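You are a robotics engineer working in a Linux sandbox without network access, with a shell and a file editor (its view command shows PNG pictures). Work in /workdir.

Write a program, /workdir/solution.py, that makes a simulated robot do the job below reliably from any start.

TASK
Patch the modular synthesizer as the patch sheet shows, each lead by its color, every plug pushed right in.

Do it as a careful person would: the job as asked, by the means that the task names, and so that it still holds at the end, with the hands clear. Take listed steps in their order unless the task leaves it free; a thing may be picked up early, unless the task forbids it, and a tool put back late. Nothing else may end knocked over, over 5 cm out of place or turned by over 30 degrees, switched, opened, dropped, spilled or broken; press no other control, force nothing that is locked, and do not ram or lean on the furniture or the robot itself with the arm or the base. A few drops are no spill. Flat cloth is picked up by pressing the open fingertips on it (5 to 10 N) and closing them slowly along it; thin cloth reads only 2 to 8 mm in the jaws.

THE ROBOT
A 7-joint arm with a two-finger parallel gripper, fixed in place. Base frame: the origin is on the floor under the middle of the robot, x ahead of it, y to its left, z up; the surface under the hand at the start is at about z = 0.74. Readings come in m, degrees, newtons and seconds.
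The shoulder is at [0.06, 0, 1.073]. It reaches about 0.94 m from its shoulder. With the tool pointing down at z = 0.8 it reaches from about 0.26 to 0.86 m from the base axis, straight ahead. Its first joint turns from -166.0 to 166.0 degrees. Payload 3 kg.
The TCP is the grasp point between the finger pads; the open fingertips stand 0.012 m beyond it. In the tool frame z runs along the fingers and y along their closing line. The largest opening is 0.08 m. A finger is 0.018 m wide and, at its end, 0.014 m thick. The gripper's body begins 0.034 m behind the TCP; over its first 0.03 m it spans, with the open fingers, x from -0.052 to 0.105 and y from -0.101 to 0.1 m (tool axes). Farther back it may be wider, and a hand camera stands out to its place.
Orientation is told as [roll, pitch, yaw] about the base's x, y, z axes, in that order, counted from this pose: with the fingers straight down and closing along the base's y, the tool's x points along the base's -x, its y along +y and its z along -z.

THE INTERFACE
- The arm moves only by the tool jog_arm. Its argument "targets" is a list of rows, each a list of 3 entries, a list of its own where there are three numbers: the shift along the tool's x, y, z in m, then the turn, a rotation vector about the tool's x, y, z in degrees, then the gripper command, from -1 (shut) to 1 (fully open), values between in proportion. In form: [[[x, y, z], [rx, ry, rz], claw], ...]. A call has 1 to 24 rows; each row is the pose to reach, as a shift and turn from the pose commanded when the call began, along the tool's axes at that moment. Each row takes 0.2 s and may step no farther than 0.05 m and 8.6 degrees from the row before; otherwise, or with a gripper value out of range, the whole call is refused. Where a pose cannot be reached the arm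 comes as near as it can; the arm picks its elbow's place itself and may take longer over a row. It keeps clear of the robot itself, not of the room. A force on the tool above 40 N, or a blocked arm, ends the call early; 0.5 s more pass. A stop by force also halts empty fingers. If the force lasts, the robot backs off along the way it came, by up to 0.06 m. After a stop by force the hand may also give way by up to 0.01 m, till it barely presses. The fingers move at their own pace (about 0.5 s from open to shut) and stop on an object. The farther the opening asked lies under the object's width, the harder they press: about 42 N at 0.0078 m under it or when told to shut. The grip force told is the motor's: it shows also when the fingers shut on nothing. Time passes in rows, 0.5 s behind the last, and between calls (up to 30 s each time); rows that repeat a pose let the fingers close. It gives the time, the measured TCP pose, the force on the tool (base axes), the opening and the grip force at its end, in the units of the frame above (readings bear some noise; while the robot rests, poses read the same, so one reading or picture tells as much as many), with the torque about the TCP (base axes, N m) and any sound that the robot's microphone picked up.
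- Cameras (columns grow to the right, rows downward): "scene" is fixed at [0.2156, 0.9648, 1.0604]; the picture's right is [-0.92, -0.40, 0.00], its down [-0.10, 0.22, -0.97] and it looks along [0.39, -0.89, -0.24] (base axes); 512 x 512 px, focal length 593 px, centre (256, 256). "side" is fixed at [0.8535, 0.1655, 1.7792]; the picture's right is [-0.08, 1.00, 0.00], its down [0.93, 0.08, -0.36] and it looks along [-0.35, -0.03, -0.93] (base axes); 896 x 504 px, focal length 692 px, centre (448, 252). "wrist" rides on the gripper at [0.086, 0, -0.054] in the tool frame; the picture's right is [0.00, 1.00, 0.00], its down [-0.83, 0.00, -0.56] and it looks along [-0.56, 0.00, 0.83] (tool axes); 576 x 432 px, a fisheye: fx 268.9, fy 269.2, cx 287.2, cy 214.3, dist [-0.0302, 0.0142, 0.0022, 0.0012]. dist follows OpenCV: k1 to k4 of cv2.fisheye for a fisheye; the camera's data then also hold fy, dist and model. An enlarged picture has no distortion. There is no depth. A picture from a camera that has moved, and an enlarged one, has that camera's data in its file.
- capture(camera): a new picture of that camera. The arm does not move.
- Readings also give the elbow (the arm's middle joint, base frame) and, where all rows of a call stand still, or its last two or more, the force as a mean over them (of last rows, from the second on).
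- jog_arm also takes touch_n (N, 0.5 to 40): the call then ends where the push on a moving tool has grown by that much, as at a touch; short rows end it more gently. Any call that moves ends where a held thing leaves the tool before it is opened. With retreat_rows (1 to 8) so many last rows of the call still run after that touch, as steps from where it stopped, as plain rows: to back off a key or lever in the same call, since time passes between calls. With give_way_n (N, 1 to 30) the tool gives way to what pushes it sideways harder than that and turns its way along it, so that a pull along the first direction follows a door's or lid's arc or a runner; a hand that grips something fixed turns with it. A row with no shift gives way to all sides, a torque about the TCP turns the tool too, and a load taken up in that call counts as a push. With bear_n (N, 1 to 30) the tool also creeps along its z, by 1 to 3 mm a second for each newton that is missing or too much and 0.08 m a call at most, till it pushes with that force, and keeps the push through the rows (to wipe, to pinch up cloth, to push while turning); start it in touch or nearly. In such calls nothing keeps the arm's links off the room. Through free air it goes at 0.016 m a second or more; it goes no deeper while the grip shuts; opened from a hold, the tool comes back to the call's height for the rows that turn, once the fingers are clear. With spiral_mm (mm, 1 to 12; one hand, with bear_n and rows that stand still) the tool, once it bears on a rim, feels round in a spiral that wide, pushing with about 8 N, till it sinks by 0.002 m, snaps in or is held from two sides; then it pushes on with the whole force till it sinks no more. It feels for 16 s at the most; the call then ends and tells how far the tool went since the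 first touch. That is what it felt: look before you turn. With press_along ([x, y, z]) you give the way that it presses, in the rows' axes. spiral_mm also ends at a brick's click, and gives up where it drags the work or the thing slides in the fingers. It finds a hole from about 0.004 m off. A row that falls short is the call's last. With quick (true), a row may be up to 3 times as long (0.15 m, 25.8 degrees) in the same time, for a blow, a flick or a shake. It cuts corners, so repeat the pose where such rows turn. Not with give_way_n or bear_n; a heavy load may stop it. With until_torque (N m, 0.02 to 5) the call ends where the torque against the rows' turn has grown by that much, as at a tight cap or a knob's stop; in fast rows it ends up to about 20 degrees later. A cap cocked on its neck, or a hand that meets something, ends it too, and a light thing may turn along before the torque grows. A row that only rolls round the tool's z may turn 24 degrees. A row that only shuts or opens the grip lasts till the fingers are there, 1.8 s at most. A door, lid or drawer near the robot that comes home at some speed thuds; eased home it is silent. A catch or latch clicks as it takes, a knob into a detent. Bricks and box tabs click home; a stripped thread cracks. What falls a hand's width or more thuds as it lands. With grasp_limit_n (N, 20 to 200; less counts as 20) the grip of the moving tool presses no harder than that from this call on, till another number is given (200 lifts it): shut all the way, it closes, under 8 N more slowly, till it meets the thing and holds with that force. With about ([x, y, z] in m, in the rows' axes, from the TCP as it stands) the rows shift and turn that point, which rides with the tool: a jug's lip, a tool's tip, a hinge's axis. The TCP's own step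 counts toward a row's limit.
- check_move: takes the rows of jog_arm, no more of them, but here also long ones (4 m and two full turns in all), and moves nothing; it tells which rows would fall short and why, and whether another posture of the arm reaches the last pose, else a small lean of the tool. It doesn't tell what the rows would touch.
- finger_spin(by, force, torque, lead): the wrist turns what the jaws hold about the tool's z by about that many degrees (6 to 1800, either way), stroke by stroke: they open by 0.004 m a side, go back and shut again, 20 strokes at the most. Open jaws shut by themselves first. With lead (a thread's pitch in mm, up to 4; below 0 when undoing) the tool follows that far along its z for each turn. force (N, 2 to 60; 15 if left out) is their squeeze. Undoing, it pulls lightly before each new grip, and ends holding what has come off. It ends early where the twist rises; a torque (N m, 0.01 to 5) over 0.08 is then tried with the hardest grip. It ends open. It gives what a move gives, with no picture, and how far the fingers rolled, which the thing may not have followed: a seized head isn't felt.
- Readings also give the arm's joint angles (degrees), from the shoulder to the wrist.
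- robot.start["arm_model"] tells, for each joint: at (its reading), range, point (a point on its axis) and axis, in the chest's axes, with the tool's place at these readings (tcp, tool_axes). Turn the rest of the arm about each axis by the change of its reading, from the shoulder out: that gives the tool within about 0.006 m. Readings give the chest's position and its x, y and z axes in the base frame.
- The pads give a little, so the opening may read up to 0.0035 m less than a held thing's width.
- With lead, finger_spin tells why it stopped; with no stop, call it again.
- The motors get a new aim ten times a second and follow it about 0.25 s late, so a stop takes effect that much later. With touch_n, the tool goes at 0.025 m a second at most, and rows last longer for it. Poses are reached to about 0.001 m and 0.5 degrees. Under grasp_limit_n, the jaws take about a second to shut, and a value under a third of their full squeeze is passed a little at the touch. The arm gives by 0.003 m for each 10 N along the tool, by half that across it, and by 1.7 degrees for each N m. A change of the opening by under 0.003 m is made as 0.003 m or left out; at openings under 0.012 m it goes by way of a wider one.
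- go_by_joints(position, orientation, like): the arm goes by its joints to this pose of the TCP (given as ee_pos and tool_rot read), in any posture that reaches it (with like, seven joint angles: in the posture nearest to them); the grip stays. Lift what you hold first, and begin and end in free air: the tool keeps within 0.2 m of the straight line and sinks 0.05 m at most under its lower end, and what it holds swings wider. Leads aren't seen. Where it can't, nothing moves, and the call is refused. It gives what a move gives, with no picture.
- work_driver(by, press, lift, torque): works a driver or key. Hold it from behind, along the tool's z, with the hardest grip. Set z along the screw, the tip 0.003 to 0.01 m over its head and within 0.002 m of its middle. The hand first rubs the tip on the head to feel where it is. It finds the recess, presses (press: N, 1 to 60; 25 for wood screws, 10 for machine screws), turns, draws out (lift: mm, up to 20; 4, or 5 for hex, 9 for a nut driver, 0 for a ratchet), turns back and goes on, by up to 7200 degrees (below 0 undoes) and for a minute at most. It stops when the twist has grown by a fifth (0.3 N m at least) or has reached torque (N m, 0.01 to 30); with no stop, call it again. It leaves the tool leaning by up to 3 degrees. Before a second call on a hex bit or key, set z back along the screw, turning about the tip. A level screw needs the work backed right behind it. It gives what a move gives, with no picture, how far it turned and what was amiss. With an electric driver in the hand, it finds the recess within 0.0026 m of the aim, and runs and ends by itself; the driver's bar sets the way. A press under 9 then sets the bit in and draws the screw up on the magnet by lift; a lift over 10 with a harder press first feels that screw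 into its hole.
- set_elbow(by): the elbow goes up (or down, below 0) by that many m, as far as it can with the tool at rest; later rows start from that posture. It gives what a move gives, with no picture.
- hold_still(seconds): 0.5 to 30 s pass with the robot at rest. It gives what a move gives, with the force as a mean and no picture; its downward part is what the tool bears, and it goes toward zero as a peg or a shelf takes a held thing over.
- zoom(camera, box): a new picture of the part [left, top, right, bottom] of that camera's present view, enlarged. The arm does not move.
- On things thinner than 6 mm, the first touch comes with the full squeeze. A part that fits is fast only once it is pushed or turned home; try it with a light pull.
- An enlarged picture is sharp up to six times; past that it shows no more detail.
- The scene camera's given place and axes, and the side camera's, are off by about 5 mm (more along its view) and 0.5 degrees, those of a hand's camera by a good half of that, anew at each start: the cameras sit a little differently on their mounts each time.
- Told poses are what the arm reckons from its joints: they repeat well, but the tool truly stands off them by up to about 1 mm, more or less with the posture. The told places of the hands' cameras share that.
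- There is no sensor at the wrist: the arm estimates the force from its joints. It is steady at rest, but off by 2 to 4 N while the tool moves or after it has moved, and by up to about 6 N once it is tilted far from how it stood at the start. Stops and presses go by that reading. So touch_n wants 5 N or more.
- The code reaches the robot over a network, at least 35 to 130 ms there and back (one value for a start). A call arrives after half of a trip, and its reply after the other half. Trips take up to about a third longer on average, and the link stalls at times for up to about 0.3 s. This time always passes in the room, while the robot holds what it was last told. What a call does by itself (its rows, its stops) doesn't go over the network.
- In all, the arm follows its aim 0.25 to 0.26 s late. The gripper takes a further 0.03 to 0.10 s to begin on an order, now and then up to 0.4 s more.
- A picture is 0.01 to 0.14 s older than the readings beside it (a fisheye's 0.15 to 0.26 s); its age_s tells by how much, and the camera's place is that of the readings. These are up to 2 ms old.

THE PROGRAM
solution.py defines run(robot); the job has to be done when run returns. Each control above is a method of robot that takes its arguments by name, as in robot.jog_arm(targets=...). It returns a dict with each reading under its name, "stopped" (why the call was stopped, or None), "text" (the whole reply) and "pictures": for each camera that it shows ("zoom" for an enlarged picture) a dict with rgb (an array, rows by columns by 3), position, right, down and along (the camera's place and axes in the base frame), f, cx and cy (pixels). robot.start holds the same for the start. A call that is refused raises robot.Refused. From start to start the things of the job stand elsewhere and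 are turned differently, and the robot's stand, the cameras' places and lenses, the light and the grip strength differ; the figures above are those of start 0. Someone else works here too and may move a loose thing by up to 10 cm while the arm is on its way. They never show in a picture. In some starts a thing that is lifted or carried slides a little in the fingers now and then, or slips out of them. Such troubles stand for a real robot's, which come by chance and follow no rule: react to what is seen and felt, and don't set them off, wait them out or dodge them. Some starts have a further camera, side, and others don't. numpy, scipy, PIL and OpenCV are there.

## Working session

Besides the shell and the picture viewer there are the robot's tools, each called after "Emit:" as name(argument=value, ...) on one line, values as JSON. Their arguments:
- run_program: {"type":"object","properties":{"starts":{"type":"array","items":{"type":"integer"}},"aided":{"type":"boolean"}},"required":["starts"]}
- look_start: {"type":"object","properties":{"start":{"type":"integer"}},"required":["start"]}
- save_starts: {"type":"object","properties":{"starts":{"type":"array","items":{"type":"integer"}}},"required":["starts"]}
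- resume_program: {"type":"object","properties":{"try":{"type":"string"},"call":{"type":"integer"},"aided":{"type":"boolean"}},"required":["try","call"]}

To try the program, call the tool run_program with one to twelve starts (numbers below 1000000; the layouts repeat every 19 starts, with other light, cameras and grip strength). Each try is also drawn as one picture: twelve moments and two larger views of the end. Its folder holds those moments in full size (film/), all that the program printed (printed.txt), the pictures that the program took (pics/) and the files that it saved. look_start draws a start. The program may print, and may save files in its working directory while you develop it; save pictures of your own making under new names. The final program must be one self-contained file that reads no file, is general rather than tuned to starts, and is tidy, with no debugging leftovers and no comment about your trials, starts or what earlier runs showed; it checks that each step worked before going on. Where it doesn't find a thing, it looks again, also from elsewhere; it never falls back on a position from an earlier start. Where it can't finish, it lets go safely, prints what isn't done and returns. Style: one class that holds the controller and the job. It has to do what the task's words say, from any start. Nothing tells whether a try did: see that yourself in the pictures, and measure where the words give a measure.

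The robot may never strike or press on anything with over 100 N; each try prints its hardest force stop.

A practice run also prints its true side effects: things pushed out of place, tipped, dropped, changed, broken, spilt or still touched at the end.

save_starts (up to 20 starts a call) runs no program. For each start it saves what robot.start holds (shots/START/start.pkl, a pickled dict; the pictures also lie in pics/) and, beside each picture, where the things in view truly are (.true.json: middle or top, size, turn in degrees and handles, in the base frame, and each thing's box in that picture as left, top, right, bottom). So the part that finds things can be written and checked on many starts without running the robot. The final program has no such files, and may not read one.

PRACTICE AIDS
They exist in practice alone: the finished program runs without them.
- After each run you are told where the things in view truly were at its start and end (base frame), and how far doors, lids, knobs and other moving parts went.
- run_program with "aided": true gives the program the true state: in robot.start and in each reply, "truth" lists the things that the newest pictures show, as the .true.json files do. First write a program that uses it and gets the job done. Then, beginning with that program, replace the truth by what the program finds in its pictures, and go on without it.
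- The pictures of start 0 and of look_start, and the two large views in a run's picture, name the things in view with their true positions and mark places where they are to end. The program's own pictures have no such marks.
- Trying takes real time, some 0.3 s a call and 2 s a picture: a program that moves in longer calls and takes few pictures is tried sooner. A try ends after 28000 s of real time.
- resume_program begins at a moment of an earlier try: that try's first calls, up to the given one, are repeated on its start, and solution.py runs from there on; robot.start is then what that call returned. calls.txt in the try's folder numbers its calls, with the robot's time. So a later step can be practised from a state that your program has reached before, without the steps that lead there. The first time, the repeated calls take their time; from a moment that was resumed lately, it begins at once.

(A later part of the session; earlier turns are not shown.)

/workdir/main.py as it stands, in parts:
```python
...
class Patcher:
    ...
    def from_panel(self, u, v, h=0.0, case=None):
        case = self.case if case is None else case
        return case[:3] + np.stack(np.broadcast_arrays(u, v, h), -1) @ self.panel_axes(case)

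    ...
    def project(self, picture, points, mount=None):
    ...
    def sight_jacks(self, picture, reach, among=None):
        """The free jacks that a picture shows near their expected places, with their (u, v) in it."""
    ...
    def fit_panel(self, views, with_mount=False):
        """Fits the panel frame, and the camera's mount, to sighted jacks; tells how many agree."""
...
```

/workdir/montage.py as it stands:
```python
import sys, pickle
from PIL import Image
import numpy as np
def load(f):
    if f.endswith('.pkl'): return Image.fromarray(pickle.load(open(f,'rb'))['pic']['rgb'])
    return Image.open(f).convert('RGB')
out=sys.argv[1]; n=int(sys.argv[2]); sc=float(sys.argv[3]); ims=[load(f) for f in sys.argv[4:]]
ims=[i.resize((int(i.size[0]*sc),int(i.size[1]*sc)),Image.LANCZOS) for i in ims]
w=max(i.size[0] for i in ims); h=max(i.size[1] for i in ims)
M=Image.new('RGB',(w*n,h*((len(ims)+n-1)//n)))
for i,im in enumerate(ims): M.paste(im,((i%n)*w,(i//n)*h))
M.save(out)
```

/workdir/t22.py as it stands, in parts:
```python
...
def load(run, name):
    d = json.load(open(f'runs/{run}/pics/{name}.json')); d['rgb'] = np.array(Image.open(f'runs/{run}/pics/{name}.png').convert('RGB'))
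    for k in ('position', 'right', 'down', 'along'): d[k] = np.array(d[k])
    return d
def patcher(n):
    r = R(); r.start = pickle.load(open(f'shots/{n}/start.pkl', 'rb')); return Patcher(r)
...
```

View /workdir/runs/032_start19/film.png

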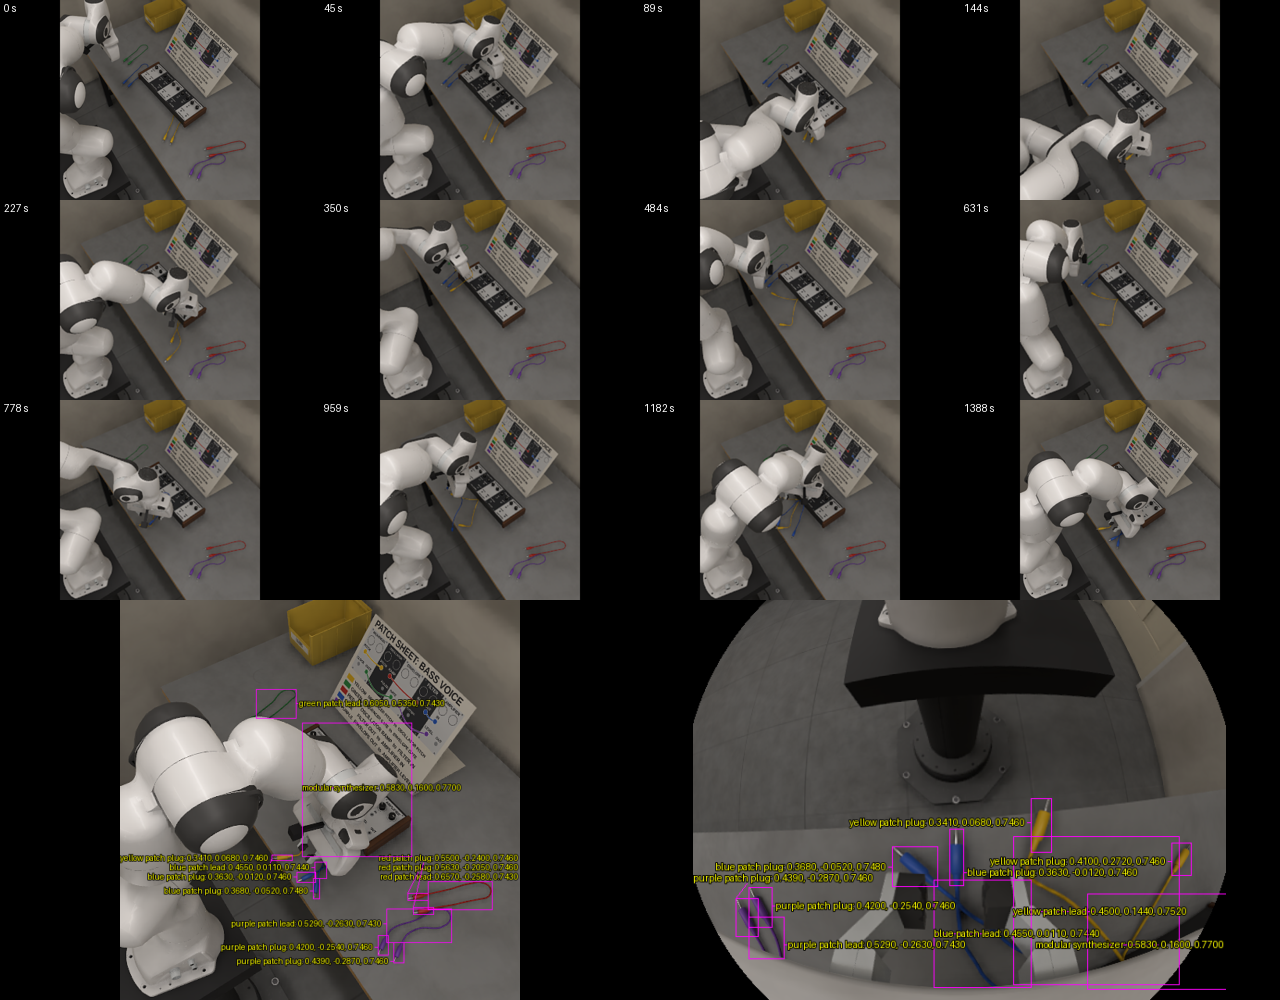

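```bash
cd /workdir; grep -v '^   \[' runs/032_start19/log.txt | grep '^fit_panel\|^fit_either\|^sight_hole\|find_case' | tr -d "'(),"  | cut -c1-150 | head -50; echo; for s in 20 21 22 23 24 25 26 28 29 32 34; do grep '^fit_panel' runs/032_start$s/log.txt | sed -n 3p | tr -d "'()," | cut -c1-150; done
```

```text
fit_panel 7 [14] [0.5857 0.1565 0.787 0.0835] [0.0 0.0 0.0 0.0 0.0 0.0] 
fit_panel 6 [13] [0.5857 0.1569 0.787 0.0839] [0.0 0.0 0.0 0.0 0.0 0.0] 
find_case [0.5857 0.1569 0.787 0.0839] 
fit_panel 36 [7 7 6 6 6 4 4 7] [0.5869 0.1582 0.787 0.0777] [1.7 -0.1 7.3 -0.6 -2.6 5.1] 
fit_either_way 3 [-164 -219 -41] hd29 tl-0 0.6  
fit_either_way 3 [-164 -219 -41] hd29 tl-0 0.59  
fit_either_way 3 [-183 -186 -42] hd29 tl-0 0.58  
fit_either_way 3 [-183 -186 -42] hd29 tl-0 0.58  
fit_either_way 3 [-184 -187 -41] hd29 tl-1 1.0  
fit_either_way 3 [-165 -220 -40] hd29 tl-1 1.0  
fit_either_way 3 [-164 -219 -41] hd29 tl-0 0.62  
fit_either_way 3 [-164 -219 -41] hd29 tl-0 0.62  
fit_either_way 3 [-235 -279 -43] hd1 tl8 0.57  
fit_either_way 2 [-235 -277 -33] hd3 tl-5 0.74  
fit_panel 14 [14] [0.5857 0.1573 0.787 0.0741] [1.7 -0.1 7.3 -0.6 -2.6 5.1] 
fit_panel 14 [14] [0.5857 0.1573 0.787 0.0741] [1.7 -0.1 7.3 -0.6 -2.6 5.1] 
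fit_either_way 3 [-234 -283 -41] hd7 tl-0 0.62  
fit_either_way 3 [-234 -283 -41] hd7 tl-0 0.62  
fit_either_way 3 [-163 -219 -41] hd30 tl-1 0.68  
fit_either_way 3 [-163 -219 -41] hd30 tl-1 0.68  
fit_either_way 3 [-163 -219 -41] hd29 tl-1 0.97  
fit_panel 14 [14] [0.5832 0.1579 0.787 0.0577] [1.7 -0.1 7.3 -0.6 -2.6 5.1] 
fit_panel 14 [14] [0.5832 0.1579 0.787 0.0577] [1.7 -0.1 7.3 -0.6 -2.6 5.1] 
fit_either_way 3 [-220 -276 -41] hd2 tl-0 0.63  
fit_either_way 3 [-220 -276 -41] hd2 tl-0 0.63  
fit_either_way 3 [-237 -362 -42] hd50 tl-0 0.86  
sight_hole OSCILLATOR PITCH False 
fit_either_way 3 [-168 6 -37] hd-25 tl0 0.91  
fit_either_way 3 [-139 137 -30] hd-18 tl18 0.63  
fit_either_way 2 [-147 134 -21] hd-138 tl60 0.56  
fit_either_way 3 [-221 -68 -36] hd-36 tl-8 0.51  
fit_either_way 3 [-163 122 -28] hd167 tl54 0.45  
fit_either_way 2 [-159 119 -33] hd51 tl-58 0.61  
fit_either_way 3 [-221 -67 -37] hd-42 tl-1 0.53  
fit_either_way 2 [-227 -59 -24] hd-45 tl-12 0.74  
fit_either_way 3 [-166 133 -28] hd-146 tl67 0.51  
fit_either_way 3 [-166 131 -27] hd-120 tl61 0.48  
fit_either_way 3 [-226 -60 -37] hd-44 tl1 0.56  
fit_either_way 2 [-227 -59 -32] hd-43 tl-1 0.96  
fit_either_way 3 [-160 124 -32] hd-64 tl-14 0.47  
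fit_either_way 2 [-163 122 -24] hd-138 tl58 0.61  
fit_either_way 3 [-140 190 -40] hd16 tl-0 0.91  
fit_either_way 3 [-151 226 -39] hd16 tl-0 0.98  
sight_hole FILTER OUT False 
fit_either_way 3 [-188 42 -35] hd16 tl18 0.62  
fit_either_way 3 [-180 43 -38] hd9 tl-58 0.42  
fit_either_way 3 [-182 -78 -33] hd8 tl14 0.58  
fit_either_way 3 [-181 -77 -36] hd11 tl0 0.5  
fit_either_way 3 [-187 42 -36] hd19 tl24 0.62  
fit_either_way 2 [-187 40 -28] hd37 tl-69 0.46  

fit_panel 52 [7 7 7 6 6 5 7 7] [0.5442 0.0137 0.787 -0.1273] [-1.3 -1.8 6.1 2.1 -2.7 -0.6] 
fit_panel 54 [7 7 7 6 6 7 7 7] [0.4922 0.4461 0.787 0.6762] [0.8 2.8 -4.7 3.1 -2.0 -0.4] 
fit_panel 54 [7 7 7 6 6 7 7 7] [0.4109 0.3852 0.787 0.9565] [2.1 0.7 -4.3 1.0 -4.8 2.1] 
fit_panel 54 [7 7 7 6 6 7 7 7] [0.5423 0.1841 0.787 -0.2997] [-1.8 5.0 0.9 2.1 -2.9 -0.5] 
fit_panel 54 [7 7 7 6 6 7 7 7] [0.2786 0.4195 0.787 0.9995] [0.5 4.6 -1.9 3.2 -4.3 3.1] 
fit_panel 5 [14] [0.4033 0.411 0.787 0.8956] [0.0 0.0 0.0 0.0 0.0 0.0] 
fit_panel 54 [7 7 7 6 6 7 7 7] [0.7788 0.0147 0.787 0.0101] [-0.5 0.9 -0.7 -0.7 -2.5 3.7] 
fit_panel 54 [7 7 7 6 6 7 7 7] [0.4136 0.4137 0.787 0.4934] [-0.1 0.5 0.4 0.4 6.9 0.9] 
fit_panel 54 [7 7 7 6 6 7 7 7] [0.3297 0.5812 0.787 0.6331] [0.7 2.2 2.4 0.9 -3.5 -0.8] 
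fit_panel 54 [7 7 7 6 6 7 7 7] [0.3406 0.4304 0.787 0.8864] [0.5 -1.9 -1.5 3.0 3.9 -1.0] 
fit_panel 53 [7 7 6 6 6 7 7 7] [0.5069 0.5078 0.787 0.9098] [-2.2 -0.4 -6.5 3.1 -2.1 -2.6] 
```

```bash
cd /workdir; grep -n 'force\|blocked' runs/032_start19/log.txt | cut -c1-230 | head -20; echo; grep -n -B12 -A3 '^sight_hole' runs/032_start19/log.txt | cut -c1-170 | head -40
```

```text
337:   [337] jog t445.2 p[0.3861, 0.0931, 0.7593] r[0.0, 20.3, -176.5] F[0.7, 0.2, 2.7] op0.0102 q[90, 37, -50, 153, 138, 19, 89] stopped in row 6: the force on the tool changed by as much a
446:   [445] jog t605.5 p[0.3635, 0.0819, 0.7676] r[0.3, 41.2, -40.1] F[-0.8, -0.8, 3.5] op0.0 q[-28, 23, 28, 149, 22, 45, 21] stopped in row 1: the force on the tool passed its limit at 
898:   [892] jog t1247.7 p[0.3869, -0.0459, 0.7617] r[-0.2, -17.2, 3.7] F[0.3, -1.5, 1.1] op0.0106 q[-80, 33, 48, 154, -132, 17, 89] stopped in row 6: the force on the tool changed by as much a
899:   [893] jog t1248.5 p[0.3868, -0.0459, 0.7618] r[-0.1, -17.2, 3.7] F[0.7, -1.1, 0.7] op0.0227 q[-80, 33, 48, 154, -132, 17, 89] stopped in row 1: the force on the tool passed its limit at 

258-   [261] jog t336.0 p[0.3692, -0.2149, 0.9884] r[0.1, 38.2, 54.1] F[0.6, -0.1, -0.4] op0.0106 q[-47, -18, 27, 152, -34, 60, -55] 
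259-   [262] jog t340.5 p[0.3685, -0.2155, 1.0854] r[0.2, 38.0, 53.7] F[0.8, -1.9, -0.4] op0.0106 q[-45, -28, 24, 145, -28, 72, -66] 
260-   [263] go_ t341.7 p[0.3605, -0.1186, 1.0854] r[-0.1, 37.8, 43.7] F[-1.1, -2.3, -1.8] op0.0106 q[-39, -31, 31, 144, -16, 84, -53] 
261-   [264] go_ t342.8 p[0.3519, -0.0222, 1.0854] r[0.3, 37.9, 33.8] F[1.8, -0.7, -0.8] op0.0106 q[-36, -31, 38, 141, -5, 95, -40] 
262-   [265] go_ t344.1 p[0.3438, 0.0749, 1.0852] r[0.4, 37.9, 23.7] F[0.4, -1.6, -1.0] op0.0106 q[-35, -30, 46, 136, 8, 102, -24] 
263-   [266] go_ t345.4 p[0.3346, 0.1719, 1.0851] r[-0.1, 37.8, 13.5] F[-0.3, -1.5, -3.2] op0.0106 q[-32, -26, 52, 131, 19, 105, -5] 
264-   [267] go_ t346.7 p[0.3266, 0.2684, 1.0859] r[0.2, 37.8, 3.6] F[0.4, -0.6, -0.7] op0.0106 q[-32, -21, 60, 126, 30, 103, 14] 
265-   [268] go_ t348.1 p[0.3866, 0.2643, 1.0276] r[0.1, 15.5, 3.2] F[1.1, -2.3, 0.0] op0.0106 q[-34, -28, 64, 134, 31, 77, 9] 
266-   [269] go_ t349.7 p[0.447, 0.2599, 0.9706] r[0.1, -7.4, 3.2] F[0.1, -0.6, 1.0] op0.0106 q[-41, -31, 77, 144, 39, 44, 4] 
267-   [270] go_ t351.5 p[0.5075, 0.2562, 0.913] r[0.1, -29.8, 3.1] F[0.0, -1.0, 2.9] op0.0106 q[-67, -33, 110, 143, 70, 9, -18] 
268-   [271] go_ t354.0 p[0.5681, 0.2517, 0.8554] r[-0.2, -51.9, 3.5] F[1.1, -0.6, 2.3] op0.0106 q[-69, -77, 112, 128, 139, 20, -56] 
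269-   [273] zoom
270:sight_hole ('OSCILLATOR PITCH', False) 
271-   [274] zoom
272-sight_tip True 
273-   [275] jog t358.6 p[0.5676, 0.2519, 0.9053] r[-0.2, -51.9, 3.5] F[-0.6, -1.4, 2.5] op0.0106 q[-67, -70, 108, 130, 131, 18, -55] 
--
497-   [488] jog t665.1 p[0.4198, 0.3764, 0.9897] r[-0.2, 32.4, 19.6] F[-0.2, -1.0, -2.0] op0.0106 q[-7, 30, 56, 104, -8, 87, 34] 
498-   [489] jog t669.5 p[0.4201, 0.3759, 1.0847] r[-0.1, 32.4, 19.7] F[0.5, -2.4, -1.4] op0.0106 q[-8, 24, 58, 96, -3, 99, 34] 
499-   [490] go_ t670.8 p[0.3481, 0.4048, 1.0845] r[-0.3, 32.0, 3.1] F[-0.2, -1.5, -0.4] op0.0106 q[-10, 9, 59, 110, 15, 88, 43] 
500-   [491] go_ t672.2 p[0.3469, 0.3077, 1.0849] r[0.0, 32.0, 3.2] F[0.3, 0.3, 0.3] op0.0106 q[-16, -10, 52, 122, 23, 94, 25] 
501-   [492] go_ t673.5 p[0.3446, 0.2113, 1.0852] r[-0.3, 32.0, 3.2] F[1.1, -0.8, 0.3] op0.0106 q[-17, -21, 41, 131, 22, 97, 12] 
502-   [493] go_ t675.4 p[0.3434, 0.1149, 1.0849] r[-0.2, 31.9, 3.2] F[-0.3, -0.1, -1.1] op0.0106 q[-19, -27, 32, 138, 16, 98, 1] 
503-   [494] go_ t676.4 p[0.3414, 0.0186, 1.0852] r[-0.1, 31.8, 3.1] F[0.4, -0.2, -0.7] op0.0106 q[-22, -29, 23, 141, 7, 98, -9] 
504-   [495] go_ t678.0 p[0.4007, 0.0287, 1.0275] r[4.3, 9.8, 10.1] F[0.4, -1.3, -0.1] op0.0106 q[-23, -30, 25, 151, 16, 69, -19] 
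505-   [496] go_ t679.6 p[0.4601, 0.0389, 0.9704] r[5.6, -12.9, 14.7] F[-0.9, 0.2, 1.9] op0.0106 q[-16, -22, 22, 160, 30, 32, -34] 
506-   [497] go_ t682.4 p[0.5201, 0.0489, 0.9122] r[5.2, -35.2, 20.0] F[-1.4, -0.2, 0.5] op0.0106 q[-7, 0, 19, 148, 105, 10, -112] 
507-   [498] go_ t684.5 p[0.5802, 0.058, 0.8545] r[0.3, -57.9, 28.7] F[1.7, 0.6, 2.5] op0.0106 q[-9, 16, 11, 140, 142, 36, -166] 
508-   [500] zoom
509:sight_hole ('FILTER OUT', False) 
510-   [501] zoom
511-sight_tip True 
512-   [502] jog t689.0 p[0.5799, 0.0584, 0.9049] r[0.2, -57.9, 29.0] F[1.2, -1.0, 2.6] op0.0106 q[-8, 8, 12, 142, 138, 32, -158] 
--
692-   [690] jog t950.1 p[0.361, 0.1715, 0.8041] r[-0.1, 21.0, -15.2] F[0.6, -1.1, -1.3] op0.0106 q[45, 10, -17, 153, 29, 37, 16] 
693-   [691] jog t954.4 p[0.3604, 0.1674, 0.8982] r[0.0, 21.3, -15.5] F[2.1, 1.1, -1.0] op0.0106 q[42, -8, -19, 155, 14, 50, 29] 
694-   [692] jog t958.8 p[0.3608, 0.1674, 0.9915] r[-0.1, 21.3, -15.4] F[-0.5, 0.1, -0.1] op0.0106 q[42, -21, -19, 150, 8, 66, 36] 
695-   [693] jog t963.2 p[0.3603, 0.1676, 1.0846] r[0.0, 21.4, -15.3] F[0.9, 0.0, -0.8] op0.0106 q[40, -27, -16, 142, 7, 81, 40] 
696-   [694] go_ t964.4 p[0.3509, 0.093, 1.0846] r[-1.1, 32.8, -6.6] F[0.1, -0.7, -2.6] op0.0106 q[38, -25, -24, 138, 3, 95, 25] 
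697-   [695] go_ t965.6 p[0.3408, 0.0183, 1.0852] r[-0.2, 44.8, 3.1] F[-0.2, -0.4, -1.3] op0.0106 q[36, -20, -30, 135, -4, 108, 9] 
```

```bash
cd /workdir; for d in 027_start0 029_start0 022_start0; do grep '^fit_panel' runs/$d/log.txt | head -4 | tr -d "'()," | cut -c1-150; done; sed -n 1,45p runs/032_start19/log.txt | cut -c1-150; ls runs/032_start19/pics | grep png | head -24 | tr '\n' ' '; cat base.py; cat t22.py | head -30
```

```text
fit_panel 14 [14] [0.5861 0.159 0.787 0.0838] [0.0 0.0 0.0 0.0 0.0 0.0] 
fit_panel 14 [14] [0.5861 0.159 0.787 0.0838] [0.0 0.0 0.0 0.0 0.0 0.0] 
fit_panel 54 [7 7 7 6 6 7 7 7] [0.5865 0.1597 0.787 0.0837] [0.5 -0.3 -3.5 -0.1 -1.5 -0.5] 
fit_panel 10 [11] [0.5749 0.1618 0.787 0.0214] [0.5 -0.3 -3.5 -0.1 -1.5 -0.5] 
fit_panel 14 [14] [0.5861 0.1589 0.787 0.0835] [0.0 0.0 0.0 0.0 0.0 0.0] 
fit_panel 14 [14] [0.5861 0.1589 0.787 0.0835] [0.0 0.0 0.0 0.0 0.0 0.0] 
fit_panel 54 [7 7 7 6 6 7 7 7] [0.5867 0.1593 0.787 0.0818] [0.5 -0.0 -3.4 0.1 -2.5 1.2] 
   [1] capture
   [2] go_ t3.9 p[0.5068, 0.1476, 1.0156] r[0.0, 5.8, 5.0] F[0.5, 0.1, 1.0] op0.08 q[36, -7, -17, 133, -1, 58, 14] 
   [4] capture
fit_panel (7, [14], [0.5857, 0.1565, 0.787, 0.0835], [0.0, 0.0, 0.0, 0.0, 0.0, 0.0]) 
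fit_panel (6, [13], [0.5857, 0.1569, 0.787, 0.0839], [0.0, 0.0, 0.0, 0.0, 0.0, 0.0]) 
find_case [0.5857, 0.1569, 0.787, 0.0839] 
   [5] go_ t8.7 p[0.5348, 0.1527, 0.9972] r[-0.2, 17.1, 4.6] F[0.5, -0.6, -0.9] op0.08 q[34, 6, -18, 120, 5, 71, 9] 
   [7] capture
   [8] zoom
   [9] zoom
   [10] go_ t12.1 p[0.5409, 0.226, 0.9204] r[-0.2, 11.5, 45.1] F[0.2, 0.5, 0.8] op0.08 q[37, 14, -11, 122, -1, 55, -18] 
   [12] capture
   [13] zoom
   [14] zoom
   [15] go_ t15.9 p[0.5532, 0.0809, 0.9207] r[0.3, 11.3, -35.2] F[0.4, -0.2, 0.4] op0.08 q[29, 9, -22, 130, 15, 50, 32] 
   [17] capture
   [18] zoom
   [19] zoom
   [20] go_ t19.4 p[0.5019, 0.0731, 0.9913] r[-5.0, -5.5, -17.5] F[2.3, -1.7, 0.5] op0.08 q[52, -15, -40, 145, -23, 47, 46] 
   [21] go_ t21.1 p[0.4282, 0.1435, 0.9553] r[-0.1, -14.3, 5.0] F[-0.1, -0.9, 0.4] op0.08 q[78, -38, -63, 159, -62, 42, 60] 
   [23] capture
   [24] zoom
   [25] zoom
fit_panel (36, [7, 7, 6, 6, 6, 4, 4, 7], [0.5869, 0.1582, 0.787, 0.0777], [1.7, -0.1, 7.3, -0.6, -2.6, 5.1]) 
   [26] go_ t24.6 p[0.4962, 0.181, 1.1282] r[0.1, -25.5, 4.5] F[1.0, -1.7, 2.2] op0.08 q[84, -44, -51, 141, -57, 59, 58] 
   [28] zoom
   [29] go_ t28.4 p[0.5939, 0.2171, 1.0889] r[0.0, -22.8, 4.5] F[0.2, -0.2, 0.9] op0.08 q[89, -12, -64, 128, -29, 38, 39] 
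   [31] zoom
read_sheet 5 
   [32] go_ t33.4 p[0.4542, 0.4785, 1.0081] r[-0.1, 17.3, 4.4] F[1.7, 0.7, 0.4] op0.08 q[74, 27, -33, 94, 25, 79, 30] 
   [34] capture
   [35] go_ t38.2 p[0.5056, -0.1779, 1.0078] r[0.0, 17.2, 4.4] F[-1.0, -0.3, -0.8] op0.08 q[45, 4, -65, 124, -4, 70, -23] 
   [37] capture
   [38] jog t42.1 p[0.5051, -0.1791, 1.0078] r[0.0, 17.2, 4.4] F[-0.6, -0.3, -0.3] op0.08 q[45, 3, -65, 124, -4, 70, -23] 
   [39] go_ t43.8 p[0.535, 0.1546, 0.9922] r[0.0, 8.7, 4.7] F[2.1, -1.8, 0.4] op0.08 q[59, 2, -42, 127, 4, 60, 10] 
   [41] capture
   [42] go_ t47.1 p[0.4109, -0.0571, 0.974] r[-0.1, 14.2, 4.2] F[0.7, -1.1, -0.5] op0.08 q[30, -22, -38, 150, -17, 63, 2] 
   [44] capture
   [45] zoom
   [46] zoom
   [47] go_ t50.5 p[0.4028, -0.1011, 0.9126] r[-0.1, 3.0, 44.7] F[2.0, 0.3, 1.3] op0.08 q[40, -28, -62, 160, -42, 44, -30] 
   [49] zoom
   [50] go_ t53.8 p[0.4011, -0.0757, 0.9145] r[-0.2, 2.0, 4.1] F[0.9, -0.8, 0.4] op0.08 q[44, -32, -64, 161, -43, 46, 14] 
   [51] go_ t55.7 p[0.3983, -0.0485, 0.9121] r[0.0, 3.0, -35.8] F[0.7, 1.2, 0.4] op0.08 q[51, -37, -68, 161, -46, 48, 60] 
   [53] zoom
000_scene.png 000_side.png 000_wrist.png 001_wrist.png 005_wrist.png 008_wrist.png 010_zoom.png 011_zoom.png 014_wrist.png 015_zoom.png 016_zoom.png 020_wrist.png 021_zoom.png 022_zoom.png 027_wrist.png 028_zoom.png 029_zoom.png 032_zoom.png 036_zoom.png 040_wrist.png 044_wrist.png 049_wrist.png 052_wrist.png 053_zoom.png import numpy as np, cv2, time, pickle
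from scipy.spatial.transform import Rotation as Rot
R0 = np.diag([-1.0, 1.0, -1.0])
def rpy_to_R(rpy):
    return Rot.from_euler('xyz', rpy, degrees=True).as_matrix() @ R0
def R_to_rpy(R):
    return Rot.from_matrix(R @ R0.T).as_euler('xyz', degrees=True)
def tool_R(yaw=0, pitch=0, roll=0):
    return Rot.from_euler('xyz', [roll, pitch, yaw], degrees=True).as_matrix() @ R0
class Dev:
    def __init__(s, robot):
        s.r = robot; s.last = robot.start
        s.p = np.array(robot.start['ee_pos'], float); s.R = rpy_to_R(robot.start['tool_rot'])
        s.g = 1.0 if robot.start['opening'] > 0.07 else -1.0
        s.n = 0
    def note(s, o, tag=''):
        s.last = o
        print(tag, 't', o['t'], 'p', o['ee_pos'], 'r', o['tool_rot'], 'F', o['wrist_force'], 'T', o['torque'], 'op', o['opening'], o['grip_force'], 'stop', o['stopped'], list(o.get('pictures', {})))
        return o
    def move(s, p=None, R=None, g=None, step=0.04, dstep=8.0, tag='', hold=0, **kw):
        p = s.p if p is None else np.array(p, float); R = s.R if R is None else R
        if g is not None: s.g = g
        while True:
            d = s.R.T @ (p - s.p); rv = Rot.from_matrix(s.R.T @ R).as_rotvec(degrees=True)
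            n = max(1, int(np.ceil(np.linalg.norm(d) / step)), int(np.ceil(np.linalg.norm(rv) / dstep)))
            m = min(n, 24 - hold)
            rows = [[(d * k / n).tolist(), (rv * k / n).tolist(), s.g] for k in range(1, m + 1)]
            rows += [rows[-1]] * hold
            o = s.note(s.r.jog_arm(targets=rows, **kw), tag)
            if o['stopped']:
                print(o['text'])
                s.p = np.array(o['ee_pos']); s.R = rpy_to_R(o['tool_rot']); return o
            s.p = s.p + s.R @ (d * m / n); s.R = s.R @ Rot.from_rotvec(rv * m / n, degrees=True).as_matrix()
            if m == n: return o
    def save(s, name, pic):
        pickle.dump(dict(pic=pic, ee=s.last['ee_pos'], rot=s.last['tool_rot'], op=s.last['opening']), open(name + '.pkl', 'wb'))
    def cap(s, cam, name=None):
        o = s.r.capture(camera=cam); pic = o['pictures'][cam]
        if name: s.save(name, pic)
        return pic
    def zoom(s, cam, box, name=None):
        o = s.r.zoom(camera=cam, box=[int(b) for b in box]); pic = o['pictures']['zoom']
        if name: s.save(name, pic)
        return pic
def project(pic, P):
    P = np.asarray(P, float) - pic['position']
    x = P @ pic['right']; y = P @ pic['down']; z = P @ pic['along']
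    if pic.get('model') == 'fisheye':
        r = np.hypot(x, y); th = np.arctan2(r, z); k = pic['dist']
        d = th * (1 + k[0]*th**2 + k[1]*th**4 + k[2]*th**6 + k[3]*th**8) / np.maximum(r, 1e-9)
        return np.stack([pic['cx'] + pic['f']*x*d, pic['cy'] + pic['fy']*y*d], -1)
    return np.stack([pic['cx'] + pic['f']*x/z, pic['cy'] + pic.get('fy', pic['f'])*y/z], -1)
import sys, json, numpy as np, cv2
from PIL import Image
sys.path.insert(0, '.')
import pickle
from main import Patcher
class R: pass
def load(run, name):
    d = json.load(open(f'runs/{run}/pics/{name}.json')); d['rgb'] = np.array(Image.open(f'runs/{run}/pics/{name}.png').convert('RGB'))
    for k in ('position', 'right', 'down', 'along'): d[k] = np.array(d[k])
    return d
def patcher(n):
    r = R(); r.start = pickle.load(open(f'shots/{n}/start.pkl', 'rb')); return Patcher(r)
def top(s, pic, case, u=(-0.25, 0.1), v=(0.05, 0.33), z=0.742, cell=0.0006):
    s.case = np.array(case)
    U, V = np.meshgrid(np.arange(u[1], u[0], -cell), np.arange(v[1], v[0], -cell), indexing='ij')
    im = s.rectify(pic, s.from_panel(U, V, z - 0.787)).copy()
    def px(a, b): return (int((v[1] - b) / cell), int((u[1] - a) / cell))
    cv2.rectangle(im, px(-0.074, -0.205), px(0.074, 0.205), (255, 255, 0), 1)
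    for sg in (1, -1): cv2.circle(im, px(-0.055, sg * 0.17), int(0.008 / cell), (255, 0, 0), 1)
    return im
if __name__ == '__main__':
    s = patcher(12)
    a = top(s, load('023_start12', '050_wrist'), [0.4172, 0.4227, 0.787, 0.6611])
    b = top(s, load('023_start12', '094_wrist'), [0.4413, 0.3979, 0.787, 0.6924])
    s = patcher(11)
    import os
    print([f for f in sorted(os.listdir('runs/023_start11/pics')) if f.endswith('wrist.png')][:20])
    Image.fromarray(np.hstack([a, b])).save('view/a.png')
```

```bash
cd /workdir; cat > t28.py <<'EOF'
from t22 import *
import time
run='032_start19'
s=patcher(0)
s.case=np.array([0.5857,0.1569,0.787,0.0839])
pics=[load(run,n+'_zoom') for n in '010 011 015 016 021 022 028 029'.split()]
for it in range(4):
    views=[(p,s.sight_jacks(p,0.008)) for p in pics]
    n=s.fit_panel(views,with_mount=True)
    print(n,[len(f) for _,f in views],np.round(s.case,4),np.round(s.mount*1000,1))
for p in pics:
    f=s.sight_jacks(p,0.008)
    print([tuple(np.round((f[k]-s.JACKS[k])*1000,1).tolist()) for k in f])
print(json.load(open(f'runs/{run}/pics/005_wrist.json')))
print(json.load(open(f'runs/027_start0/pics/000_wrist.json')))
print(json.load(open(f'runs/{run}/pics/000_wrist.json')))
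EOF
python3 t28.py; cd runs/032_start19/pics; python3 ../../../montage.py ../../../view/m.png 4 0.55 010_zoom.png 011_zoom.png 015_zoom.png 016_zoom.png 021_zoom.png 022_zoom.png 028_zoom.png 029_zoom.png
```

```text
36 [7, 7, 6, 6, 6, 4, 4, 7] [0.5869 0.1582 0.787  0.0777] [ 1.7 -0.1  7.3 -0.6 -2.6  5.1]
40 [7, 7, 7, 6, 6, 7, 7, 7] [0.587  0.1579 0.787  0.0753] [ 1.4  0.   7.3  0.  -2.4  7.4]
40 [7, 7, 7, 6, 6, 7, 7, 7] [0.587  0.1579 0.787  0.0751] [ 1.4  0.   7.3  0.1 -2.5  7.6]
40 [7, 7, 7, 6, 6, 7, 7, 7] [0.587  0.1579 0.787  0.0751] [ 1.4  0.   7.3  0.1 -2.5  7.6]
[(-0.2, 0.0), (-0.3, 0.0), (-0.2, -0.0), (-0.3, 0.0), (-0.2, -0.0), (-0.2, -0.1), (-0.1, -0.2)]
[(-0.5, 0.0), (-0.4, 0.1), (-0.3, 0.1), (-0.5, 0.0), (-0.4, 0.1), (-0.3, 0.1), (-0.3, 0.1)]
[(0.1, -0.0), (-0.1, 0.0), (0.1, -0.0), (-0.1, 0.1), (-0.1, 0.1), (0.0, 0.1), (-0.0, 0.0)]
[(0.1, -0.4), (0.2, -0.3), (-0.0, -0.3), (-0.0, -0.2), (0.2, -0.1), (0.1, -0.1)]
[(0.2, 0.0), (-0.0, 0.0), (0.1, -0.0), (0.0, 0.0), (0.0, 0.0), (0.1, -0.0)]
[(-0.1, -0.1), (0.1, 0.1), (0.1, 0.1), (-0.1, -0.0), (-0.1, 0.1), (0.1, 0.2), (0.1, 0.1)]
[(1.0, -4.9), (0.8, -5.1), (1.0, -5.0), (0.9, -5.2), (1.1, -5.4), (1.2, -5.2), (1.3, -5.6)]
[(-0.1, -6.7), (0.5, -6.4), (0.6, -5.9), (0.1, -5.8), (0.3, -5.5), (0.7, -5.2), (0.8, -5.1)]
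{'position': [0.4272, 0.1399, 1.0784], 'right': [-0.0873, 0.9962, -0.0001], 'down': [0.8756, 0.0767, 0.4768], 'along': [0.4749, 0.0416, -0.879], 'f': 268.9, 'cx': 287.2, 'cy': 214.3, 'fy': 269.2, 'dist': [-0.0302, 0.0142, 0.0022, 0.0012], 'model': 'fisheye', 'age_s': 0.183}
{'position': [0.2911, 0.0271, 1.1203], 'right': [0.0005, 1.0, -0.0009], 'down': [0.8263, 0.0, 0.5633], 'along': [0.5633, -0.0009, -0.8263], 'f': 268.9, 'cx': 287.2, 'cy': 214.3, 'fy': 269.2, 'dist': [-0.0302, 0.0142, 0.0022, 0.0012], 'model': 'fisheye', 'age_s': 0.169}
{'position': [0.2631, 0.3369, 1.1173], 'right': [0.0036, 1.0, -0.0017], 'down': [0.8306, -0.002, 0.5568], 'along': [0.5568, -0.0033, -0.8306], 'f': 268.9, 'cx': 287.2, 'cy': 214.3, 'fy': 269.2, 'dist': [-0.0302, 0.0142, 0.0022, 0.0012], 'model': 'fisheye', 'age_s': 0.165}
```

View /workdir/view/m.png

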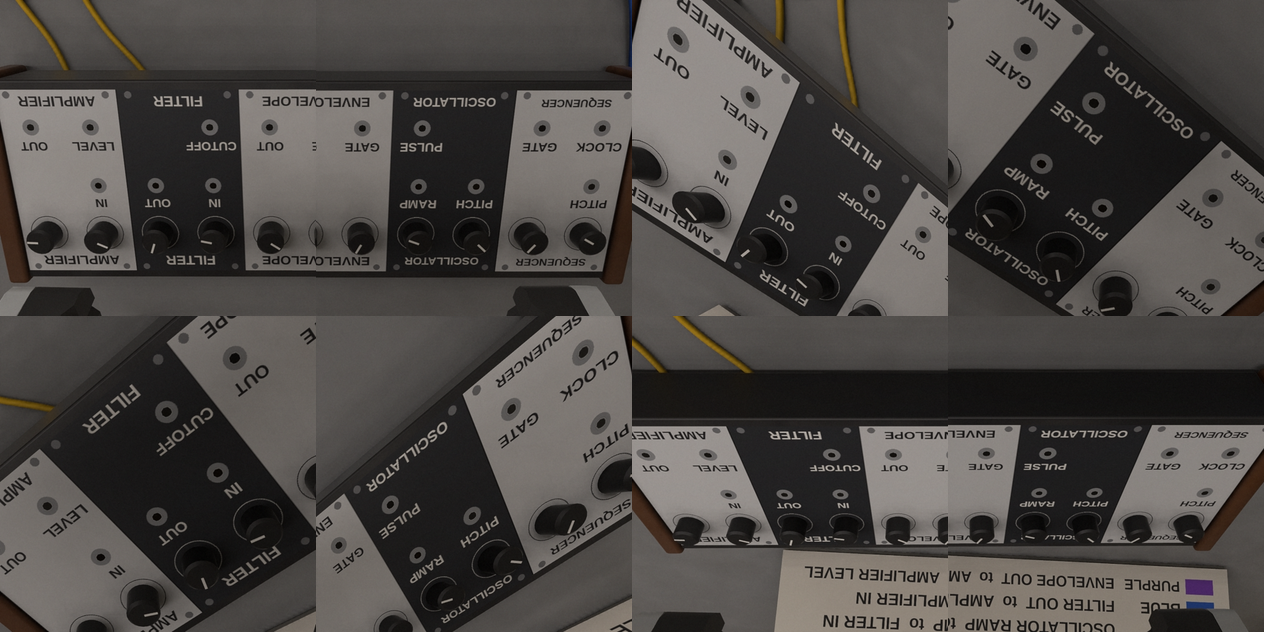

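```bash
cd /workdir; cat > t29.py <<'EOF'
from t22 import *
from scipy.optimize import least_squares
run='032_start19'
s=patcher(0)
s.case=np.array([0.587,0.1579,0.787,0.0751]); s.mount=np.array([1.4,0,7.3,0.1,-2.5,7.6])/1000
pics=[load(run,n+'_zoom') for n in '010 011 015 016 021 022 028 029'.split()]
views=[(p,s.sight_jacks(p,0.01)) for p in pics]
V=[(p,np.array([s.JACKS[k] for k in f]),s.project(p,s.from_panel(*np.transpose(list(f.values()))))) for p,f in views]
def miss(x,use):
    out=[]
    for i in use:
        p,sp,px=V[i]
        j=s.from_panel(*sp.T,case=x[:4]); size=np.linalg.norm(j-p['position'],axis=1,keepdims=True)/p['f']
        out.append((s.project(p,j,x[4:])-px)*size)
    return out
for use in (range(8),[0,1,2,3,4,5],[0,1,2,3,6,7],[0,1,4,5,6,7],[2,3,4,5,6,7]):
  for zfree in (0,1):
    x0=np.r_[s.case,s.mount]
    def f(x):
        return np.r_[np.concatenate(miss(x,use)).ravel()*1000,(x[2]-0.787)*(1 if zfree else 1e5)]
    x=least_squares(f,x0).x
    print(list(use),np.round(x[:4],4),np.round(x[4:]*1000,1),[round(float(np.sqrt((m**2).sum(1).mean()))*1000,2) for m in miss(x,range(8))])
for n in '027_wrist 028_zoom 029_zoom'.split(): print(json.load(open(f'runs/{run}/pics/{n}.json')))
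EOF
python3 t29.py; sed -n 15,30p runs/032_start19/calls.txt | cut -c1-250
```

```text
[0, 1, 2, 3, 4, 5, 6, 7] [0.5868 0.1608 0.787  0.0936] [  2.2  -0.2   7.2  -1.    8.9 -10.1] [2.08, 2.47, 1.26, 0.57, 0.61, 1.2, 3.91, 4.74]
[0, 1, 2, 3, 4, 5, 6, 7] [0.5868 0.1609 0.7897 0.0943] [  2.2   0.8   4.5  -2.3   9.2 -10.7] [2.07, 2.5, 1.3, 0.5, 0.66, 1.07, 4.0, 4.43]
[0, 1, 2, 3, 4, 5] [0.5871 0.1579 0.787  0.0749] [ 1.4 -0.1  7.1 -1.2 -2.6  7.8] [0.22, 0.27, 0.13, 0.21, 0.19, 0.19, 5.56, 6.5]
[0, 1, 2, 3, 4, 5] [0.5871 0.1579 0.7904 0.0749] [ 1.4  1.5  4.2  0.2 -2.7  7.8] [0.16, 0.13, 0.16, 0.2, 0.13, 0.19, 5.74, 6.23]
[0, 1, 2, 3, 6, 7] [0.5829 0.1513 0.787  0.0323] [  1.3  -3.6   4.4   0.3 -12.4  44.7] [1.81, 3.13, 0.37, 0.83, 7.17, 15.0, 2.5, 3.38]
[0, 1, 2, 3, 6, 7] [0.5825 0.1503 0.7859 0.0287] [  1.3  -5.    5.1  -1.4 -15.1  47.6] [1.71, 3.2, 0.32, 0.79, 7.87, 15.96, 2.32, 3.48]
[0, 1, 4, 5, 6, 7] [0.5913 0.1541 0.787  0.041 ] [ 1.5  1.9  9.6 -4.6 -6.8 37.9] [2.73, 2.51, 12.75, 6.18, 0.9, 0.5, 2.7, 3.56]
[0, 1, 4, 5, 6, 7] [0.5932 0.1507 0.7918 0.0303] [  1.    7.7   6.1   1.9 -15.6  46.6] [2.96, 2.04, 15.92, 8.41, 0.62, 0.35, 3.04, 2.58]
[2, 3, 4, 5, 6, 7] [0.5861 0.1669 0.787  0.1461] [  3.4  -0.1   7.2  -0.3  30.3 -54.6] [5.55, 5.93, 1.65, 0.3, 0.21, 1.53, 3.03, 3.41]
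[2, 3, 4, 5, 6, 7] [0.5858 0.1669 0.7911 0.1458] [  3.2   0.3   2.7  -6.7  30.7 -54.2] [5.2, 6.27, 1.7, 0.47, 0.56, 1.35, 2.91, 3.12]
{'position': [0.3324, 0.1344, 0.987], 'right': [-0.0856, 0.9963, -0.0018], 'down': [0.6602, 0.0581, 0.7489], 'along': [0.7462, 0.063, -0.6627], 'f': 268.9, 'cx': 287.2, 'cy': 214.3, 'fy': 269.2, 'dist': [-0.0302, 0.0142, 0.0022, 0.0012], 'model': 'fisheye', 'age_s': 0.176}
{'position': [0.3324, 0.1343, 0.987], 'right': [-0.0856, 0.9963, -0.0018], 'down': [0.6602, 0.0581, 0.7489], 'along': [0.7462, 0.0629, -0.6627], 'f': 847.8, 'cx': 541.3, 'cy': 271.3, 'age_s': 0.183}
{'position': [0.3324, 0.1344, 0.987], 'right': [-0.0857, 0.9963, -0.0018], 'down': [0.6602, 0.0581, 0.7489], 'along': [0.7462, 0.063, -0.6627], 'f': 850.3, 'cx': 23.5, 'cy': 269.2, 'age_s': 0.156}
15 15.9 s go_by_joints
16 17.1 s hold_still
17 17.2 s capture
18 17.4 s zoom
19 17.5 s zoom
20 19.4 s go_by_joints
21 21.1 s go_by_joints
22 22.3 s hold_still
23 22.4 s capture
24 22.6 s zoom
25 22.7 s zoom
26 24.6 s go_by_joints
27 25.8 s hold_still
28 26.0 s zoom
29 28.4 s go_by_joints
30 29.6 s hold_still
```

```bash
cd /workdir; cat > t30.py <<'EOF'
from t22 import *
import os
run='032_start19'
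s=patcher(0)
s.case=np.array([0.5871,0.1579,0.787,0.0749]); s.mount=np.array([1.4,-0.1,7.1,-1.2,-2.6,7.8])/1000
for n in sorted(f[:-4] for f in os.listdir(f'runs/{run}/pics') if f.endswith('.png') and ('wrist' in f or 'zoom' in f)):
    if int(n[:3])>135 and not 280<int(n[:3])<345: continue
    p=load(run,n)
    if int(n[:3])>280: s.case=np.array([0.5832,0.1579,0.787,0.0577])
    f=s.sight_jacks(p,0.016)
    if len(f)>=2:
        e=np.array([f[k]-s.JACKS[k] for k in f])*1000
        print(n,len(f),np.round(np.median(e,0),1),np.round(e.std(0),1),np.round(p['position'],3),np.round(p['along'],2))
EOF
python3 t30.py
```

```text
000_wrist 14 [-3.8 -3. ] [0.4 0.2] [0.263 0.337 1.117] [ 0.56 -0.   -0.83]
001_wrist 14 [-3.6 -3. ] [0.4 0.2] [0.263 0.337 1.117] [ 0.56 -0.   -0.83]
005_wrist 14 [-0.7 -1.3] [0.1 0.1] [0.427 0.14  1.078] [ 0.47  0.04 -0.88]
008_wrist 14 [-0.7 -0.6] [0.1 0.1] [0.468 0.147 1.075] [ 0.29  0.02 -0.96]
010_zoom 7 [-0.1 -0.1] [0.1 0.1] [0.468 0.147 1.075] [ 0.29  0.02 -0.96]
011_zoom 7 [-0.3  0.1] [0.1 0. ] [0.468 0.147 1.075] [ 0.29  0.02 -0.96]
014_wrist 14 [-0.1 -0.5] [0.1 0.3] [0.489 0.174 0.99 ] [ 0.28  0.27 -0.92]
015_zoom 7 [-0.1 -0. ] [0.1 0. ] [0.489 0.174 0.99 ] [ 0.28  0.27 -0.92]
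016_zoom 6 [ 0.1 -0.1] [0.1 0.1] [0.489 0.174 0.99 ] [ 0.28  0.27 -0.92]
020_wrist 14 [-0.5 -0.1] [0.1 0.1] [0.493 0.123 0.991] [ 0.32 -0.22 -0.92]
021_zoom 6 [ 0.1 -0.1] [0.  0.1] [0.493 0.123 0.991] [ 0.32 -0.22 -0.92]
022_zoom 7 [0.  0.1] [0.1 0.1] [0.493 0.123 0.991] [ 0.32 -0.22 -0.92]
027_wrist 14 [-0.  -5.9] [0.3 0.6] [0.332 0.134 0.987] [ 0.75  0.06 -0.66]
028_zoom 7 [ 1.2 -5.4] [0.1 0.3] [0.332 0.134 0.987] [ 0.75  0.06 -0.66]
029_zoom 7 [ 0.7 -5.7] [0.2 0.5] [0.332 0.134 0.987] [ 0.75  0.06 -0.66]
032_zoom 6 [-0.7 -3.6] [0.2 0.3] [0.396 0.172 1.14 ] [ 0.86  0.07 -0.5 ]
040_wrist 14 [-2.7 -2.2] [0.5 0.7] [0.388 0.473 1.086] [ 0.29  0.02 -0.96]
044_wrist 14 [3.4 0.2] [0.1 0.4] [ 0.44  -0.184  1.086] [ 0.29  0.02 -0.96]
049_wrist 14 [-0.8 -1.1] [0.1 0.1] [0.458 0.147 1.059] [ 0.43  0.04 -0.9 ]
052_wrist 11 [ 0.8 -2.8] [0.1 0.1] [ 0.341 -0.063  1.048] [ 0.34  0.02 -0.94]
077_wrist 11 [-0.9 -4.3] [0.5 0.2] [0.345 0.139 1.036] [ 0.39  0.03 -0.92]
1010_wrist 14 [-4.1  1.5] [2.3 0.4] [0.455 0.149 1.059] [ 0.43  0.02 -0.9 ]
1014_wrist 5 [0.1 5.5] [3.  1.9] [ 0.282 -0.013  1.057] [ 0.34  0.02 -0.94]
124_wrist 14 [-1.2 -0.5] [0.5 0.1] [0.458 0.148 1.058] [ 0.43  0.03 -0.9 ]
128_wrist 11 [ 1.8 -2.2] [0.8 0.6] [ 0.31  -0.1    1.055] [ 0.34  0.02 -0.94]
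313_zoom 3 [-1.3  7.8] [0.6 0.6] [0.472 0.246 0.821] [ 1.    0.06 -0.07]
329_wrist 8 [0.4 1.6] [0.5 0.5] [0.358 0.154 1.071] [ 0.19  0.01 -0.98]
333_wrist 12 [-0.3  0.5] [0.4 0.1] [0.454 0.15  1.058] [ 0.43  0.02 -0.9 ]
336_wrist 6 [-0.6  1.3] [0.2 0. ] [0.332 0.152 1.059] [ 0.34  0.02 -0.94]
```

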